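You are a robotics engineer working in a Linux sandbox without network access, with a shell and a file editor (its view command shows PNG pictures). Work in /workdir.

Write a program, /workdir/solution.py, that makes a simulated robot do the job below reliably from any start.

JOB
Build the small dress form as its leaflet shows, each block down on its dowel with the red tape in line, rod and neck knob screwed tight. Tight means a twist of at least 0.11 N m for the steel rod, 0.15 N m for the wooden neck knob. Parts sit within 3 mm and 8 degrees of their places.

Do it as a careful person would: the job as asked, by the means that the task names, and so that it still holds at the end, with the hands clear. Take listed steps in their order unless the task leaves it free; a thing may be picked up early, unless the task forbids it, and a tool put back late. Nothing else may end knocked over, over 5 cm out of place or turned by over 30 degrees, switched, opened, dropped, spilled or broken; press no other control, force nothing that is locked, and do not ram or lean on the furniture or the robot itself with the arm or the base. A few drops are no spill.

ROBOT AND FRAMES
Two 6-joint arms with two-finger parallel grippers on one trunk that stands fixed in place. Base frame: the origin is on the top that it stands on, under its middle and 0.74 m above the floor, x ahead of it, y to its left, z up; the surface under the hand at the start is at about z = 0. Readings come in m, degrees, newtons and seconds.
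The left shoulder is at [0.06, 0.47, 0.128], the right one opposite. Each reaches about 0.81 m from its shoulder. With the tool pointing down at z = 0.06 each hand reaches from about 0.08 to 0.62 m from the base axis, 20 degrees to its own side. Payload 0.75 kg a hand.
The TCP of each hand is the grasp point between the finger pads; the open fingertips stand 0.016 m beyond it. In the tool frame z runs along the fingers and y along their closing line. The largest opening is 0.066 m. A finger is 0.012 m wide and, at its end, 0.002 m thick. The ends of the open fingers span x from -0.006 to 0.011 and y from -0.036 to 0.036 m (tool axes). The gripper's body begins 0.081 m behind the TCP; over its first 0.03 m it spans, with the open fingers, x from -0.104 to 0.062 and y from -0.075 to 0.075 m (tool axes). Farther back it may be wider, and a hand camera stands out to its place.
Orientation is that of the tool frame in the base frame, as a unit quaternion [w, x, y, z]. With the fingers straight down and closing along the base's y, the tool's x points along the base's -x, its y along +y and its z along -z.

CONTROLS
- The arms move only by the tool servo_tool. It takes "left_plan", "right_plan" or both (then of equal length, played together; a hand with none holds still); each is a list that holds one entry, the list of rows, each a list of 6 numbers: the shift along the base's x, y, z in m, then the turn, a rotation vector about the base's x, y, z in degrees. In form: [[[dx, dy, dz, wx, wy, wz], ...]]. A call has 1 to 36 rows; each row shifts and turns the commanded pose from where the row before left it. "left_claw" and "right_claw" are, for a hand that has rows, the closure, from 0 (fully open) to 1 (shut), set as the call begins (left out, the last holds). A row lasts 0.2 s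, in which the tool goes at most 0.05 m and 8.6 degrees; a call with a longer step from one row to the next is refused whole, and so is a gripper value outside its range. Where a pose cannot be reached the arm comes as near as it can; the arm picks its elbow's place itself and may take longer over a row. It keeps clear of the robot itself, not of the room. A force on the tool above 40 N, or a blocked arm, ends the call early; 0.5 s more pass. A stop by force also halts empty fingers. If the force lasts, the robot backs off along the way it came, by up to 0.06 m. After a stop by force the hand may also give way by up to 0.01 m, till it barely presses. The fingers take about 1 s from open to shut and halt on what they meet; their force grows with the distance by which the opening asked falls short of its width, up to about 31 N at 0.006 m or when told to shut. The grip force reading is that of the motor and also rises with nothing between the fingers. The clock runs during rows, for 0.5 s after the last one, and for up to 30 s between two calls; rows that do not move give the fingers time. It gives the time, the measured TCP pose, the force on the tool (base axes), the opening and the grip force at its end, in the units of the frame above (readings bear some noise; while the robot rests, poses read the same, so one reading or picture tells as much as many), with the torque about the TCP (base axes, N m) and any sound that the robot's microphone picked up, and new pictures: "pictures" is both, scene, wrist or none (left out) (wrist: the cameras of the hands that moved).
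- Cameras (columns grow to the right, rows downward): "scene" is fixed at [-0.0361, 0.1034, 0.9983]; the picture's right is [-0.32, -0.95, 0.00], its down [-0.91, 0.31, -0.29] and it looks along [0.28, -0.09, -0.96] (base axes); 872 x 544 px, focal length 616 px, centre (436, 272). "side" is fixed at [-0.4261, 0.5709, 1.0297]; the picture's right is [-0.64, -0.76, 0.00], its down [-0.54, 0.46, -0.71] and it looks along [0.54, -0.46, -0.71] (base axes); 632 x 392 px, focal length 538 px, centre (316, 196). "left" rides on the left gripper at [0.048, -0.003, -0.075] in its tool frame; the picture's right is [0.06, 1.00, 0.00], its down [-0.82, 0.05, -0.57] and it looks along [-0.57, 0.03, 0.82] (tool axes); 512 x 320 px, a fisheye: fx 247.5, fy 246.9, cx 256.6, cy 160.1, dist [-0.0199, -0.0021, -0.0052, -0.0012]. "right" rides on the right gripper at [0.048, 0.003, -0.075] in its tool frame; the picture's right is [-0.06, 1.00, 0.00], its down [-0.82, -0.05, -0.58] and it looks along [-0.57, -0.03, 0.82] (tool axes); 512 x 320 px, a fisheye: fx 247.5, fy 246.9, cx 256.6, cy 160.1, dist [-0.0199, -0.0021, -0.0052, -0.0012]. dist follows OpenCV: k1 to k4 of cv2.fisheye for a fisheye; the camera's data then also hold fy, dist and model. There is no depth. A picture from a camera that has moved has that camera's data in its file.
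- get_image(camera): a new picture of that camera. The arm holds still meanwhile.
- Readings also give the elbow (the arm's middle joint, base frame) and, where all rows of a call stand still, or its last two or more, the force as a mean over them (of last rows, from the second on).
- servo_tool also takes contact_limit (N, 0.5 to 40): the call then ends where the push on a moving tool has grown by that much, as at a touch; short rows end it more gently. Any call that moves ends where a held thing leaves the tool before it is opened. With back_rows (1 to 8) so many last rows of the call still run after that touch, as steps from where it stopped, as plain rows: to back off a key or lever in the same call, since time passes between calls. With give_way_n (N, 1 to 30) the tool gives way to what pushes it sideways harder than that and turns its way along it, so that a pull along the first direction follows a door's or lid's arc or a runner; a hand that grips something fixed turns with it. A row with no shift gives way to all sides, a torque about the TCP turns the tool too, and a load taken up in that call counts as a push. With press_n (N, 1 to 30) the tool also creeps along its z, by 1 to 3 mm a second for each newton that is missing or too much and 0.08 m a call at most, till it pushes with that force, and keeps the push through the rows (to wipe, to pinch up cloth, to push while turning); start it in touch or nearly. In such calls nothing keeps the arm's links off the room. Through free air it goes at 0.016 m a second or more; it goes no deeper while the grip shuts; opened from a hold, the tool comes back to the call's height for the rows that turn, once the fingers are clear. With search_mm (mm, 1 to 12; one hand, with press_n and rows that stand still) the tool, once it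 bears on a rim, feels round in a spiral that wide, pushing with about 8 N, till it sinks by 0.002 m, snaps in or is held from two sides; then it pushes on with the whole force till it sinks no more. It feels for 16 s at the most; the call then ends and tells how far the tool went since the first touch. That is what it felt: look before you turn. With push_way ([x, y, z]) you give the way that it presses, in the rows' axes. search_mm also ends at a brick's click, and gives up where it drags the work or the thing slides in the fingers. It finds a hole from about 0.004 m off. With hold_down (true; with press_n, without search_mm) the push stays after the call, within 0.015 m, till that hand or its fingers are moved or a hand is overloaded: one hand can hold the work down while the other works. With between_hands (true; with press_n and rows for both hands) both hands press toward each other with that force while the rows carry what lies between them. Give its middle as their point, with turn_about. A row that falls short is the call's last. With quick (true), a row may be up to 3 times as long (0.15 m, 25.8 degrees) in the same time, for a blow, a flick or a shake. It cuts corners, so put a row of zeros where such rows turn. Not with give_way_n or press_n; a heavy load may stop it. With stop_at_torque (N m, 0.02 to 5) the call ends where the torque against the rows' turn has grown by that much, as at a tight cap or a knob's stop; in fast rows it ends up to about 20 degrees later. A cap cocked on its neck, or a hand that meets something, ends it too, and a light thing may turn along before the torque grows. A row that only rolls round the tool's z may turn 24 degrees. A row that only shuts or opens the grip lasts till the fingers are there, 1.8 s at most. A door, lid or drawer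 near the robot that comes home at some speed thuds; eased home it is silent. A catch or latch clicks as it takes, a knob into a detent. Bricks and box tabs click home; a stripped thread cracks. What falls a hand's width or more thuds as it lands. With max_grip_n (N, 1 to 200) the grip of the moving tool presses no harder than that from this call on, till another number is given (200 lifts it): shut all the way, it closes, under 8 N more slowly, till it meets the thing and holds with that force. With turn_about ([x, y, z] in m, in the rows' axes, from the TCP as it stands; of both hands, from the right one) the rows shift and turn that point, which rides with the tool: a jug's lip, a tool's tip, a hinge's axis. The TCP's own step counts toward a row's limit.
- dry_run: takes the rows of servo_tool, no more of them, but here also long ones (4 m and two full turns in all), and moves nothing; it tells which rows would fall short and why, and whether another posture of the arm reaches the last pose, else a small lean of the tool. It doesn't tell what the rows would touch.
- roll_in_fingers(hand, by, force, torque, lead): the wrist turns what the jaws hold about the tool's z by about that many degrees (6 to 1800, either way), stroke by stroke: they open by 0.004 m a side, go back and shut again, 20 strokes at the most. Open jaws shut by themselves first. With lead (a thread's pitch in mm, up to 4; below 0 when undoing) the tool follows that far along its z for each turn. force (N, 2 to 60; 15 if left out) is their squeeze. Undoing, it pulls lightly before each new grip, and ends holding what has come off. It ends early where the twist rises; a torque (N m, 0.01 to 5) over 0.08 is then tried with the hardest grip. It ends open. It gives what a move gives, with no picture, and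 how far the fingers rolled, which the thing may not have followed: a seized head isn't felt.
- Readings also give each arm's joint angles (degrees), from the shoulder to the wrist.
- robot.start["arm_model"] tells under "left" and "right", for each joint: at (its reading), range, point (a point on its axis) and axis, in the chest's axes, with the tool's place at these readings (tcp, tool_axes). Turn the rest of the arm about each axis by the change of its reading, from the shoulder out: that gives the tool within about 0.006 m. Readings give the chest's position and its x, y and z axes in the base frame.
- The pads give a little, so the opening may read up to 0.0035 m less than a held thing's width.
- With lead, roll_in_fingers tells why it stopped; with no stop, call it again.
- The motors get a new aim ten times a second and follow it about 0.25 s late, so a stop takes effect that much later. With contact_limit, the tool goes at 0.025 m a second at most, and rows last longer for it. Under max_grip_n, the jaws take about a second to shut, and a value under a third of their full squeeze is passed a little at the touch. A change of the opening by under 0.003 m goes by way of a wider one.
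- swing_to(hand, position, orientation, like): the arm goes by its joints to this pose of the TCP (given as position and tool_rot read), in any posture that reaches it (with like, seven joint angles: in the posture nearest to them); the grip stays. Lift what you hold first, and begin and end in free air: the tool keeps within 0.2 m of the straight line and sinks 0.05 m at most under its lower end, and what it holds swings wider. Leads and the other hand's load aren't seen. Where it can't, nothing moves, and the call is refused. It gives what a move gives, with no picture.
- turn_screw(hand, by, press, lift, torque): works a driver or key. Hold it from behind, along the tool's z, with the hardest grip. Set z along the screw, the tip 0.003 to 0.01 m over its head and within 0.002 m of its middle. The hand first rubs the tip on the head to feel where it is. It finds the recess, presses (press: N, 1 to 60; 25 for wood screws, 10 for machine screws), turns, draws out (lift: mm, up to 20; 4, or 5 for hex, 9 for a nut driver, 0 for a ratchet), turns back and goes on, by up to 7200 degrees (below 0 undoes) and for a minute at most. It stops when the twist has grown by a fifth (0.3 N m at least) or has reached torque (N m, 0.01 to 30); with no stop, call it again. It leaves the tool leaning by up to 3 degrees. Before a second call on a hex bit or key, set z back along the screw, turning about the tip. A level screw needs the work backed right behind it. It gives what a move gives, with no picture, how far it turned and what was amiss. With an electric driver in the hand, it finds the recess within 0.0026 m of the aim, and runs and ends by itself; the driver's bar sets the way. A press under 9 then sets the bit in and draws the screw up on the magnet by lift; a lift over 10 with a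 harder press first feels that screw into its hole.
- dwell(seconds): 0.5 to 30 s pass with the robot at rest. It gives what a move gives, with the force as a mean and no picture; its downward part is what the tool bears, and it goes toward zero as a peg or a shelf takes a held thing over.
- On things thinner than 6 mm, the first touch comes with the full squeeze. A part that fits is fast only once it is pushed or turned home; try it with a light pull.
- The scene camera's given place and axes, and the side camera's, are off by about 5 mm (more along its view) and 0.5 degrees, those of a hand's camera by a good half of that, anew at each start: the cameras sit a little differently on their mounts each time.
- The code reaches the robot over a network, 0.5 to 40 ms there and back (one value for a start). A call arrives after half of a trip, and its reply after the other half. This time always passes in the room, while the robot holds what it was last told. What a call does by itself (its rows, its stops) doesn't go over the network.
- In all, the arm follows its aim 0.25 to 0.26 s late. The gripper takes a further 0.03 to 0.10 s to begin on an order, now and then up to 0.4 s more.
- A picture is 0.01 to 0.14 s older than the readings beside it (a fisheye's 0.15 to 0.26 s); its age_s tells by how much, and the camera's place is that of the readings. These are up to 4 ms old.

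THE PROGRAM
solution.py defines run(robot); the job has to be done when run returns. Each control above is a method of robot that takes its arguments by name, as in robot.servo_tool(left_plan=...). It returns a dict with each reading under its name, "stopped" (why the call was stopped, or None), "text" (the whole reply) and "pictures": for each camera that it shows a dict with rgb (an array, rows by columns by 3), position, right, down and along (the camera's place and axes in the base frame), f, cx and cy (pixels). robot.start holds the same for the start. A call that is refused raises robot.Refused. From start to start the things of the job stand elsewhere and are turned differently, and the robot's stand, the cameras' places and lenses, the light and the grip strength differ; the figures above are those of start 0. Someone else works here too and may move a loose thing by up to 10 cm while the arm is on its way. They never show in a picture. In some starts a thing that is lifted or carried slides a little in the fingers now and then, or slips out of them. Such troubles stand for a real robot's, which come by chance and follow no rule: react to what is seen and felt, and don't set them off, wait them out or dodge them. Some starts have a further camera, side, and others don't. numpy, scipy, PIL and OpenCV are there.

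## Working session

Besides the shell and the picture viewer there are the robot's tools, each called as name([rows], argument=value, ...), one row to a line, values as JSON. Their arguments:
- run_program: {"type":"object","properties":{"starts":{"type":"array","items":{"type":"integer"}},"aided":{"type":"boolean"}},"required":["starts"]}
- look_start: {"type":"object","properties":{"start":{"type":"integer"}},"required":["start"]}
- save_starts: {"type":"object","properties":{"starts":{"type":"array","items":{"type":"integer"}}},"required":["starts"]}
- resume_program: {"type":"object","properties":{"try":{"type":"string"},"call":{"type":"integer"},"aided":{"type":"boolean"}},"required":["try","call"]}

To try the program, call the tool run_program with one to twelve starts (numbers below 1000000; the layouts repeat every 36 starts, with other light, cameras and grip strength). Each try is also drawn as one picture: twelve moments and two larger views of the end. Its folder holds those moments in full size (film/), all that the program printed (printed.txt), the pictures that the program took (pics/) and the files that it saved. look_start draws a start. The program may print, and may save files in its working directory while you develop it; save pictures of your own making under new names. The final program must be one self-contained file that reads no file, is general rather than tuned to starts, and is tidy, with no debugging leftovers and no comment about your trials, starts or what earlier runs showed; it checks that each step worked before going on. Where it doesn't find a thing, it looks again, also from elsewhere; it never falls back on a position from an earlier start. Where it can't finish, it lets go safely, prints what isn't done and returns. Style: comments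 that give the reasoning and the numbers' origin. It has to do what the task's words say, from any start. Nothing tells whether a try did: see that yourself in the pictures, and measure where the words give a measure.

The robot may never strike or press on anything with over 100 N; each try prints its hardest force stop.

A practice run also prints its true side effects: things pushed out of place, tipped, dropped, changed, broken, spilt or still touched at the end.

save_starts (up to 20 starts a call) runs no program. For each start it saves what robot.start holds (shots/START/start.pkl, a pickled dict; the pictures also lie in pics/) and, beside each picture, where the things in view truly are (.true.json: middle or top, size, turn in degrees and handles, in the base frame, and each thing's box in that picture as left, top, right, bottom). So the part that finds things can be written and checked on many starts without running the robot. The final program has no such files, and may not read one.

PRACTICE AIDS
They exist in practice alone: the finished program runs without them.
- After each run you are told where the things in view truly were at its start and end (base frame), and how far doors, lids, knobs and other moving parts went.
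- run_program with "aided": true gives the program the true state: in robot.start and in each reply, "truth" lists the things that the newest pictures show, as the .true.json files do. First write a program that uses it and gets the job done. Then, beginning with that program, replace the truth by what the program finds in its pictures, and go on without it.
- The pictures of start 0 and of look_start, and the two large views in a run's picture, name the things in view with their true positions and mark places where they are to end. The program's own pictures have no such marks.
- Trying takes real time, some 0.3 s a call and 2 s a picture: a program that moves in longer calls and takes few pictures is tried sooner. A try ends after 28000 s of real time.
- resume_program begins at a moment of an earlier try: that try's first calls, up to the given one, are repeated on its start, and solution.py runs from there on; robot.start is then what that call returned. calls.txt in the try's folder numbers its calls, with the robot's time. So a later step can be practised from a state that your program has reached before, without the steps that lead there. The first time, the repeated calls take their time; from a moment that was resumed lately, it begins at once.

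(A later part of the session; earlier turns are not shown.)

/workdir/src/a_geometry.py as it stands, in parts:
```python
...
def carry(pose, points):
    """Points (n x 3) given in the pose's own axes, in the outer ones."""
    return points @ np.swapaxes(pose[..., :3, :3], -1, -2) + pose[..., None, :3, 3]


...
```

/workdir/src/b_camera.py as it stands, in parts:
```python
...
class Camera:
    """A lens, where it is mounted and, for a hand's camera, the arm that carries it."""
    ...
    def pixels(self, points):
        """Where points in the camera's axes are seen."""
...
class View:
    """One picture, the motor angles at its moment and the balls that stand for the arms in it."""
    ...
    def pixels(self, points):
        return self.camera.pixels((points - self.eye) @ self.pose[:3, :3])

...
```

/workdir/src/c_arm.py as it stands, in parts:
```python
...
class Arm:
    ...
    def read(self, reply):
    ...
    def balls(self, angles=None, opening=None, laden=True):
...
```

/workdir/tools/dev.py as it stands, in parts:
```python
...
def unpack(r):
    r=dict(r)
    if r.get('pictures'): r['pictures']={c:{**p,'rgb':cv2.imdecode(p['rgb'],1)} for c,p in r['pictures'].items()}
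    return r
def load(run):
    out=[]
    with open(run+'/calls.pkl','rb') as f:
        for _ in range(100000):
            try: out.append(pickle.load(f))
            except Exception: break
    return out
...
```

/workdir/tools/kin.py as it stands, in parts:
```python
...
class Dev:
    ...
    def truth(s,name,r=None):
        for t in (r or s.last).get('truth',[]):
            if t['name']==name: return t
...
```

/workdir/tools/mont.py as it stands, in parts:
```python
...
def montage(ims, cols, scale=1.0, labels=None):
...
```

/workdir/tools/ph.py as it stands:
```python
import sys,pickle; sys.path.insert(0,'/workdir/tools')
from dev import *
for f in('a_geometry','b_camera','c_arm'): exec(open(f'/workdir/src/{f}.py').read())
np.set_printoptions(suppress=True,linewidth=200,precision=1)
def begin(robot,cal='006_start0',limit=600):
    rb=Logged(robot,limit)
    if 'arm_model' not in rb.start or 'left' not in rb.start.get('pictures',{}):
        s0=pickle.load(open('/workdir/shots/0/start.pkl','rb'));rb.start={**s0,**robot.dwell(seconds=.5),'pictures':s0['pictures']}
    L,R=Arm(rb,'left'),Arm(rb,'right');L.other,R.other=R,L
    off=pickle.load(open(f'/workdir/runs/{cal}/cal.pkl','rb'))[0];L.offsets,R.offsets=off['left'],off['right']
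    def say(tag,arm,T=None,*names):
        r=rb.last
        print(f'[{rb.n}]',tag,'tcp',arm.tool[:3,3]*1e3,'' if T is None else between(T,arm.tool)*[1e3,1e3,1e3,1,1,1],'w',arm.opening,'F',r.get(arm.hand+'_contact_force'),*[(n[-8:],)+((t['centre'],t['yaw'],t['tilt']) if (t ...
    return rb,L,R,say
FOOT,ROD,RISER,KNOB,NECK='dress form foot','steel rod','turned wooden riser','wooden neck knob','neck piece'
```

```bash
cd /workdir; cut -c1-700 $(ls -d runs/* | tail -1)/out.txt
```

```text
[3] above tcp [278.7 -40.4  91.2] [-1.3 -2.4  1.2 -0.   1.  -0. ] w 0.0299 F [-0.1, -0.3, 1.2]
[4]   s tcp [279.7 -39.6  89.7] [-0.3 -1.6 -0.3  0.1  0.7  0. ] w 0.0299 F [-2.3, -3.4, -0.7]
[5]   s tcp [279.8 -38.6  89.7] [-0.2 -0.6 -0.3  0.   0.1  0.4] w 0.0299 F [-1.7, -3.1, -0.4]
[6]   s tcp [279.8 -38.3  89.7] [-0.2 -0.3 -0.3  0.   0.1  0.3] w 0.0299 F [-1.0, -1.0, 0.2]
[7]   s tcp [280.5 -38.3  89.8] [ 0.5 -0.3 -0.2  0.  -0.2  0. ] w 0.0299 F [-0.1, -0.9, 1.0]
[8]   s tcp [279.5 -39.8  90.1] [-0.5 -1.8  0.1 -0.4  0.   0. ] w 0.0299 F [-0.8, -3.0, 0.2]
[9] down tcp [280.3 -34.7  39.6] [-1.2  0.8  1.1  0.3  0.1 -0.1] w 0.0299 F [1.0, 1.0, 2.3]
[10] settled tcp [281.2 -35.7  38.1] [-0.3 -0.3 -0.4 -0.  -0.1  0. ] w 0.0299 F [-1.3, -2.4, 0.4] ('orm foot', [0.28, -0.038, 0.017], 119.0, 0)
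[11] grip tcp [278.8 -35.4  37.8] [-2.7  0.  -0.7 -0.2  0.3  0.1] w 0.0075 F [-3.1, -3.6, -0.8] ('orm foot', [0.28, -0.038, 0.017], 119.0, 0)
[12] lift tcp [276.7 -41.4  38. ] [ -4.8  -6.  -15.5  -2.    1.2   0.3] w 0.0075 F [-1.9, -2.7, -13.9] ('orm foot', [0.278, -0.044, 0.017], 119.0, 0)
[22] lift tcp [281.  -37.6  45.6] [-0.5 -2.2 -7.9 -1.1  0.5 -0.2] w 0.0075 F [2.3, 5.5, -17.6] ('orm foot', [0.282, -0.04, 0.025], 119.0, 1)
[ 0.4 -3.  -1.5 -1.2 -0.2  0.8] [2.64, 5.61, -16.82]
[24] carried tcp [219.3 -86.7  39. ] [  7.8  -1.3 -14.5  -1.7   0.4  -0.3] w 0.0074 F [7.8, 12.0, -16.4] ('orm foot', [0.221, -0.088, 0.017], 82.0, 0)
[25] down tcp [213.5 -90.4  39.9] [ 2.  -5.   1.4 -0.1  0.8 -0. ] w 0.0074 F [2.0, 1.3, 0.4] ('orm foot', [0.215, -0.092, 0.017], 79.0, 0)
[26] open tcp [209.8 -89.   39.6] [-1.7 -3.6  1.1  0.   1.2  0.1] w 0.0302 F [1.3, 2.1, -0.4] ('orm foot', [0.215, -0.092, 0.017], 79.0, 0)
[38] at rod tcp [ 361.1 -316.5  240. ] [ 0.1  0.5  0.   0.1 -0.2  0. ] w 0.0404 F [-1.4, -1.3, -1.2] ('teel rod', [0.361, -0.317, 0.149], 87.0, 0)
[40] grip tcp [ 361.4 -316.5  240.2] [ 0.4  0.5  0.2  0.1 -0.2  0. ] w 0.0093 F [-0.5, 0.3, -0.2] ('teel rod', [0.362, -0.319, 0.149], 87.0, 1) ('em board', [0.294, -0.264, 0.012], -93.0, 0)
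[41] lift tcp [ 359.6 -317.7  251.8] [-1.4 -0.7 -0.2 -0.1  0.2 -0. ] w 0.0093 F [-2.5, -1.6, -4.5] ('teel rod', [0.361, -0.32, 0.161], 88.0, 1) ('em board', [0.293, -0.265, 0.012], -93.0, 0)
[42] lift tcp [ 360.6 -317.   263. ] [-0.4  0.  -1.  -0.2  0.4  0. ] w 0.0093 F [-2.3, -1.7, -5.7] ('teel rod', [0.361, -0.32, 0.172], 88.0, 1) ('em board', [0.293, -0.265, 0.012], -93.0, 0)
[43] lift tcp [ 360.9 -316.9  276.6] [-0.1  0.1  0.6 -0.  -0.1  0. ] w 0.0093 F [-2.5, -0.2, -4.0] ('teel rod', [0.362, -0.319, 0.186], 88.0, 1) ('em board', [0.293, -0.265, 0.012], -93.0, 0)
[51] hover tcp [214.5 -92.2 267.9] [-0.5 -0.2 -0.1 -0.1  0.  -0.2] w 0.0093 F [0.2, -1.4, -4.2] ('teel rod', [0.215, -0.095, 0.176], 88.0, 0) ('orm foot', [0.215, -0.092, 0.017], 79.0, 0)
[54] down tcp [215.4 -90.2 264. ] [ 0.4  1.8 -1.   0.3 -0.1  0.1] w 0.0093 F [1.4, 3.9, -0.2] ('teel rod', [0.216, -0.092, 0.172], 88.0, 1) ('orm foot', [0.215, -0.092, 0.017], 79.0, 0)
[55] down tcp [215.1 -91.  262.6] [ 0.1  1.   0.6  0.4 -0.2  0.1] w 0.0093 F [1.7, 4.1, -0.7] ('teel rod', [0.216, -0.092, 0.171], 88.0, 1) ('orm foot', [0.215, -0.092, 0.017], 79.0, 0)
[56] down tcp [214.8 -91.3 262.6] [-0.2  0.7  3.6  0.9 -0.4  0.1] w 0.0093 F [1.3, 3.3, 4.2] ('teel rod', [0.216, -0.093, 0.171], 88.0, 1) ('orm foot', [0.215, -0.092, 0.017], 79.0, 0)
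[57] down tcp [214.7 -92.  263. ] [-0.3  0.   7.   1.4 -0.6  0.1] w 0.0093 F [0.7, 1.2, 6.8] ('teel rod', [0.216, -0.093, 0.171], 88.0, 1) ('orm foot', [0.215, -0.092, 0.017], 79.0, 0)
[58] down tcp [214.9 -91.5 262.9] [-0.1  0.5  9.9  1.8 -0.7  0.1] w 0.0093 F [0.0, 1.6, 10.6] ('teel rod', [0.216, -0.093, 0.171], 88.0, 1) ('orm foot', [0.215, -0.092, 0.017], 79.0, 0)
[59] down tcp [215.2 -91.9 262.9] [ 0.2  0.1 12.9  2.2 -0.9  0. ] w 0.0093 F [0.0, 1.1, 11.1] ('teel rod', [0.216, -0.093, 0.171], 88.0, 1) ('orm foot', [0.215, -0.092, 0.017], 79.0, 0)
[60] down tcp [215.6 -92.8 262.7] [ 0.6 -0.8 15.7  2.7 -1.2 -0. ] w 0.0093 F [2.3, 1.2, 14.3] ('teel rod', [0.217, -0.093, 0.171], 89.0, 1) ('orm foot', [0.215, -0.092, 0.017], 79.0, 0)
   [62] roll_in_fingers: the grip shut on nothing ['fingers rolled: 110.0', 'strokes: 2', 'stopped: the grip shut on nothing']
[62] rolled tcp [215.8 -92.4 252. ] [ 0.8 -0.4  5.   0.  -0.4 70.7] w 0.0001 F [1.7, 1.6, 1.3] ('teel rod', [0.296, -0.228, 0.025], 30.0, 94) ('orm foot', [0.215, -0.092, 0.017], 79.0, 0)
{'stopped': 'the grip shut on nothing', 't': 103.7, 'right_position': [0.2214, -0.094, 0.2535], 'right_tool_rot': [-0.016, 0.764, -0.644, 0.038], 'right_contact_force': [1.7, 1.6, 1.3], 'right_mean force': [0.95, 2.33, 1.38], 'right_moment': [-0.02, 0.03, -0.02], 'right_grip_width': 0.0001, 'right_grip_force': 24.1, 'right_joint angles': [69.1, 9.9, 0.0, 72.6, -4.8, 97.2, -31.3], 'right_elbow': [0.0961, -0.3668, 0.4109], 'fingers rolled': 110.0, 'strokes': 2, 'pictures': {}}
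   [63] roll_in_fingers: the jaws are shut, and hold nothing ['fingers rolled: 0.0', 'strokes: 0', 'stopped: the jaws are shut, and hold nothing']
[63] rolled tcp [215.8 -92.4 251.8] [ 0.8 -0.4  4.8 -0.  -0.4 70.7] w 0.0001 F [0.8, 1.5, 0.8] ('teel rod', [0.296, -0.228, 0.025], 30.0, 94) ('orm foot', [0.215, -0.092, 0.017], 79.0, 0)
{'stopped': 'the jaws are shut, and hold nothing', 't': 105.7, 'right_position': [0.2214, -0.0941, 0.2533], 'right_tool_rot': [-0.016, 0.764, -0.644, 0.038], 'right_contact_force': [0.8, 1.5, 0.8], 'right_mean force': [0.85, 2.0, 1.24], 'right_moment': [-0.01, -0.01, -0.02], 'right_grip_width': 0.0001, 'right_grip_force': 24.2, 'right_joint angles': [69.1, 9.9, 0.0, 72.6, -4.8, 97.2, -31.3], 'right_elbow': [0.0961, -0.3668, 0.4109], 'fingers rolled': 0.0, 'strokes': 0, 'pictures': {}}
   [64] roll_in_fingers: the jaws are shut, and hold nothing ['fingers rolled: 0.0', 'strokes: 0', 'stopped: the jaws are shut, and hold nothing']
[64] rolled tcp [215.8 -92.6 251.7] [ 0.8 -0.6  4.7  0.1 -0.3 70.7] w 0.0001 F [0.3, 1.5, 0.5] ('teel rod', [0.296, -0.228, 0.025], 30.0, 94) ('orm foot', [0.215, -0.092, 0.017], 79.0, 0)
{'stopped': 'the jaws are shut, and hold nothing', 't': 107.7, 'right_position': [0.2214, -0.0942, 0.2532], 'right_tool_rot': [-0.016, 0.764, -0.644, 0.038], 'right_contact_force': [0.3, 1.5, 0.5], 'right_mean force': [0.47, 1.68, 0.93], 'right_moment': [-0.02, -0.04, -0.04], 'right_grip_width': 0.0001, 'right_grip_force': 24.2, 'right_joint angles': [69.1, 9.9, 0.0, 72.7, -4.7, 97.2, -31.3], 'right_elbow': [0.0961, -0.3668, 0.4109], 'fingers rolled': 0.0, 'strokes': 0, 'pictures': {}}
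```

```bash
cd /workdir; cat >> tools/ph.py <<'E'
def views_of(run,cal='006_start0'):
    C=load(run);s0=pickle.load(open('/workdir/shots/'+cal.split('start')[1]+'/start.pkl','rb'))
    class RB: start=s0
    A={h:Arm(RB,h) for h in('left','right')};off,mounts=pickle.load(open(f'/workdir/runs/{cal}/cal.pkl','rb'))[:2]
    cams={h:a.camera for h,a in A.items()};cams['scene']=Camera('scene',s0['pictures']['scene'])
    for h in A: A[h].offsets=off[h]
    for c in cams: cams[c].given_mount=mounts[c]
    V=[]
    for n,(name,k,r) in enumerate(C):
        if 'left_position' in r:
            for a in A.values(): a.read(r)
        if name=='get_image' and k['camera'] in cams:
            v=View(cams[k['camera']],unpack(r)['pictures'][k['camera']]['rgb'],np.vstack([a.balls() for a in A.values()]));v.n=n;v.truth={t['name']:t for t in r.get('truth',[])};v.tools={h:a.tool for h,a in A.items()};v.open={h:a.opening for h,a in A.items()};V.append(v)
    return V
E
python3 - <<'E'
import sys; sys.path.insert(0,'tools')
from ph import *; from mont import montage
out=[]
for v in views_of('runs/009_start0'):
    if v.camera.name=='scene': continue
    im=cv2.resize(v.rgb[...,::-1],None,fx=2,fy=2,interpolation=cv2.INTER_CUBIC)
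    def dots(P,c):
        for p in v.pixels(np.array(P)): cv2.circle(im,tuple(np.round(p*2+.5).astype(int)),1,c,-1)
    a=np.linspace(0,6.28,40);cir=np.c_[np.cos(a),np.sin(a),0*a]
    if FOOT in v.truth:
        f=np.array(v.truth[FOOT]['centre']);dots(f+cir*.064-[0,0,.017],(0,255,0));dots([f+[0,0,.017]],(0,0,255))
    if ROD in v.truth: dots([v.truth[ROD]['centre']],(0,255,0))
    h=v.camera.name;dots(carry(v.tools[h],np.array([(x,s*v.open[h]/2,.016) for x in(-.002,.008) for s in(-1,1)]+[(0,0,z) for z in np.arange(0,.24,.02)])),(255,0,255))
    out.append(im[::-1,::-1][130:600,230:800])
cv2.imwrite('v/a.png',montage(out,3))
E
```

```text
(no output)
```

View /workdir/v/a.png

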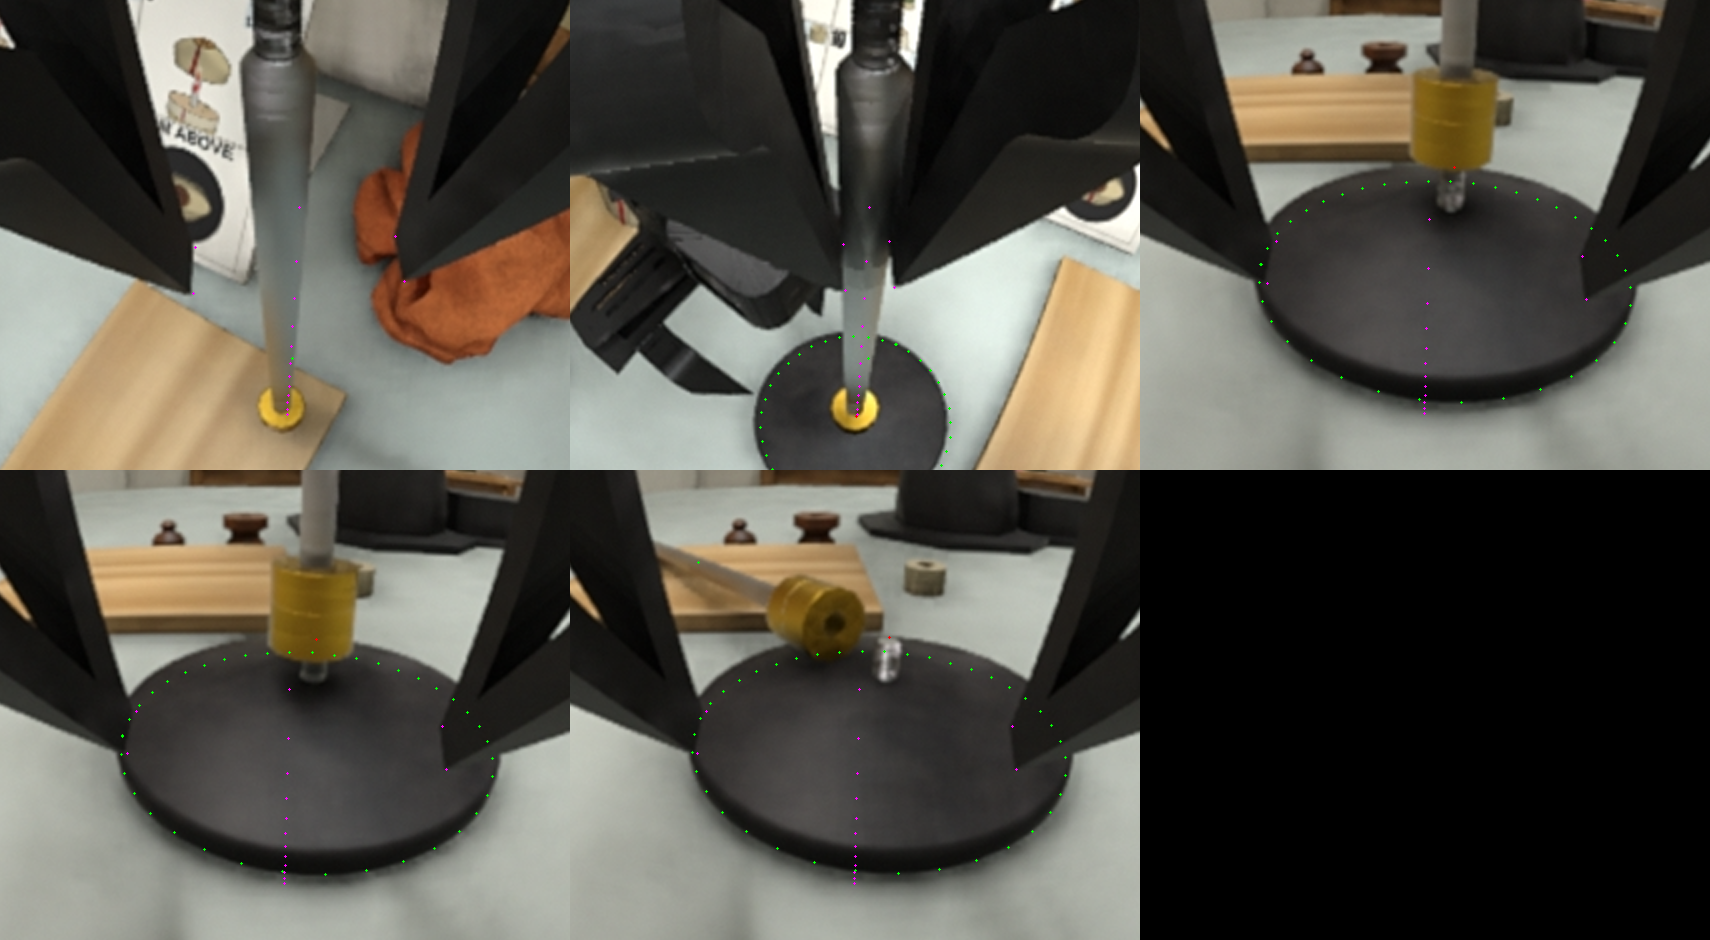

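```bash
cd /workdir; ls; ls src tools runs; cat src/a_geometry.py
```

```text
pics
runs
shots
solution.py
src
start0
tools
v
runs:
003_start0
004_start0
005_start0
006_start0
006_start20
006_start5
007_start2
007_start20
008_start20
009_start0

src:
a_geometry.py
b_camera.py
c_arm.py

tools:
__pycache__
ba.py
cam.py
col.py
dev.py
kfit.py
kin.py
mont.py
ph.py
t_cal.py
"""Builds the small dress form: rod into the foot, riser, five blocks, neck piece, neck knob.

The motors' readings are some degrees off, while a bore has to meet the rod within 2 mm. So the
robot first calibrates its arms and cameras from its own pictures. It then finds each part by
fitting the part's outline to several pictures at once, and plans each grasp and path against a
model of what it has found. Each step is looked at afterwards and done again if it did not work.

Lengths are in m, angles in degrees. A pose is a 4 x 4 matrix; most functions take stacks of them.
"""
import itertools

import cv2
import numpy as np
from scipy.optimize import linear_sum_assignment
from scipy.sparse import coo_matrix
from scipy.sparse.csgraph import connected_components
from scipy.spatial.transform import Rotation

X, Y, Z = 0, 1, 2


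class Trouble(Exception):
    """A step did not work; the text says what was seen or felt."""


# ---------------------------------------------------------------------------------- geometry

def turn(axis, degrees):
    angle = np.radians(degrees)
    pose = np.tile(np.eye(4), np.shape(angle) + (1, 1))
    i, j = (axis + 1) % 3, (axis + 2) % 3
    pose[..., i, i] = pose[..., j, j] = np.cos(angle)
    pose[..., j, i] = np.sin(angle)
    pose[..., i, j] = -np.sin(angle)
    return pose


def shift(x=0.0, y=0.0, z=0.0):
    by = np.stack(np.broadcast_arrays(x, y, z), -1)
    pose = np.tile(np.eye(4), by.shape[:-1] + (1, 1))
    pose[..., :3, 3] = by
    return pose


def inverse(pose):
    return np.linalg.inv(pose)


def carry(pose, points):
    """Points (n x 3) given in the pose's own axes, in the outer ones."""
    return points @ np.swapaxes(pose[..., :3, :3], -1, -2) + pose[..., None, :3, 3]


def nudge(pose, step):
    """The pose after a shift and a turn about its own origin, both in the outer axes."""
    step = np.asarray(step, float)
    out = shift(*(pose[:3, 3] + step[..., :3]).T)
    out[..., :3, :3] = Rotation.from_rotvec(step[..., 3:], degrees=True).as_matrix() @ pose[:3, :3]
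    return out


def between(first, second):
    """The step that nudges the first pose onto the second."""
    spin = second[..., :3, :3] @ np.swapaxes(first[..., :3, :3], -1, -2)
    return np.concatenate([second[..., :3, 3] - first[..., :3, 3],
                           Rotation.from_matrix(spin).as_rotvec(degrees=True)], -1)


def length(vectors):
    return np.sqrt(np.einsum('...i,...i->...', vectors, vectors))


def unit(vectors):
    return vectors / (length(vectors)[..., None] + 1e-12)


def crosser(vectors):
    """The matrices that take the cross product with these vectors from the left."""
    return np.cross(np.eye(3), vectors[..., None, :])


def yaw_of(pose):
    return np.degrees(np.arctan2(pose[..., 1, 0], pose[..., 0, 0]))


def lean_of(pose):
    return np.degrees(np.arccos(np.clip(pose[..., 2, 2], -1, 1)))


def wrapped(degrees):
    return (degrees + 180) % 360 - 180


# -------------------------------------------------------------------------------- kinematics

# Link lengths and joint ranges as robot.start["arm_model"] gives them, without its fixed third
# joint. The left arm counts its three rolling joints the other way round.
UPPER_ARM = np.array([0.05955, 0.0, 0.3])
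FOREARM, WRIST_TO_TCP = 0.3, 0.19974
JOINT_AXES = (Z, Y, Y, Z, Y, Z)
JOINT_SIGNS = {'left': np.array([-1, 1, 1, -1, 1, -1]), 'right': np.ones(6)}
# A few degrees inside the ranges, and away from the straight elbow (11 degrees) and the straight
# wrist (0), where the robot's own solver could swing into another posture.
JOINT_LOW = np.array([-170, -90, 28, -165, 14, -168])
JOINT_HIGH = np.array([170, 67, 168, 165, 122, 168])


def link_poses(shoulder, angles):
    """The poses of the six links, each with its origin on its joint's axis, and of the tool."""
    reaches = (shoulder, None, UPPER_ARM, (0, 0, FOREARM), None, None)
    pose, poses = np.eye(4), []
    for k, (axis, reach) in enumerate(zip(JOINT_AXES, reaches)):
        joint = turn(axis, angles[..., k])
        if reach is not None:
            joint[..., :3, 3] = reach
        pose = pose @ joint
        poses.append(pose)
    return poses + [pose @ shift(z=WRIST_TO_TCP)]


def joint_angles(shoulder, tool):
    """Angles that reach the tool's pose with the elbow up and the wrist bent; nan out of reach."""
    wrist = tool[..., :3, 3] - WRIST_TO_TCP * tool[..., :3, 2] - shoulder
    upper, crook = length(UPPER_ARM), np.arctan2(UPPER_ARM[X], UPPER_ARM[Z])
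    cosine = (length(wrist) ** 2 - upper ** 2 - FOREARM ** 2) / (2 * upper * FOREARM)
    bend = np.arccos(np.where(np.abs(cosine) <= 1, cosine, np.nan))
    waist = np.arctan2(wrist[..., Y], wrist[..., X])
    lift = (np.arctan2(length(wrist[..., :2]), wrist[..., Z])
            - np.arctan2(FOREARM * np.sin(bend), upper + FOREARM * cosine))
    rest = turn(Y, -np.degrees(lift + bend)) @ turn(Z, -np.degrees(waist)) @ tool
    return np.degrees(np.stack([
        waist, lift - crook, bend + crook, np.arctan2(rest[..., 1, 2], rest[..., 0, 2]),
        np.arccos(np.clip(rest[..., 2, 2], -1, 1)), np.arctan2(rest[..., 2, 1], -rest[..., 2, 0])], -1))


def joint_room(angles):
    """Degrees to the nearest joint limit; negative where there is no such posture."""
    return np.nan_to_num(np.minimum(angles - JOINT_LOW, JOINT_HIGH - angles).min(-1), nan=-99)


def pointing(heading, tilt):
    """The tool pointing down, then tilted so that the fingers swing out toward the heading."""
    return turn(Z, heading) @ turn(Y, 180 - np.asarray(tilt))
```

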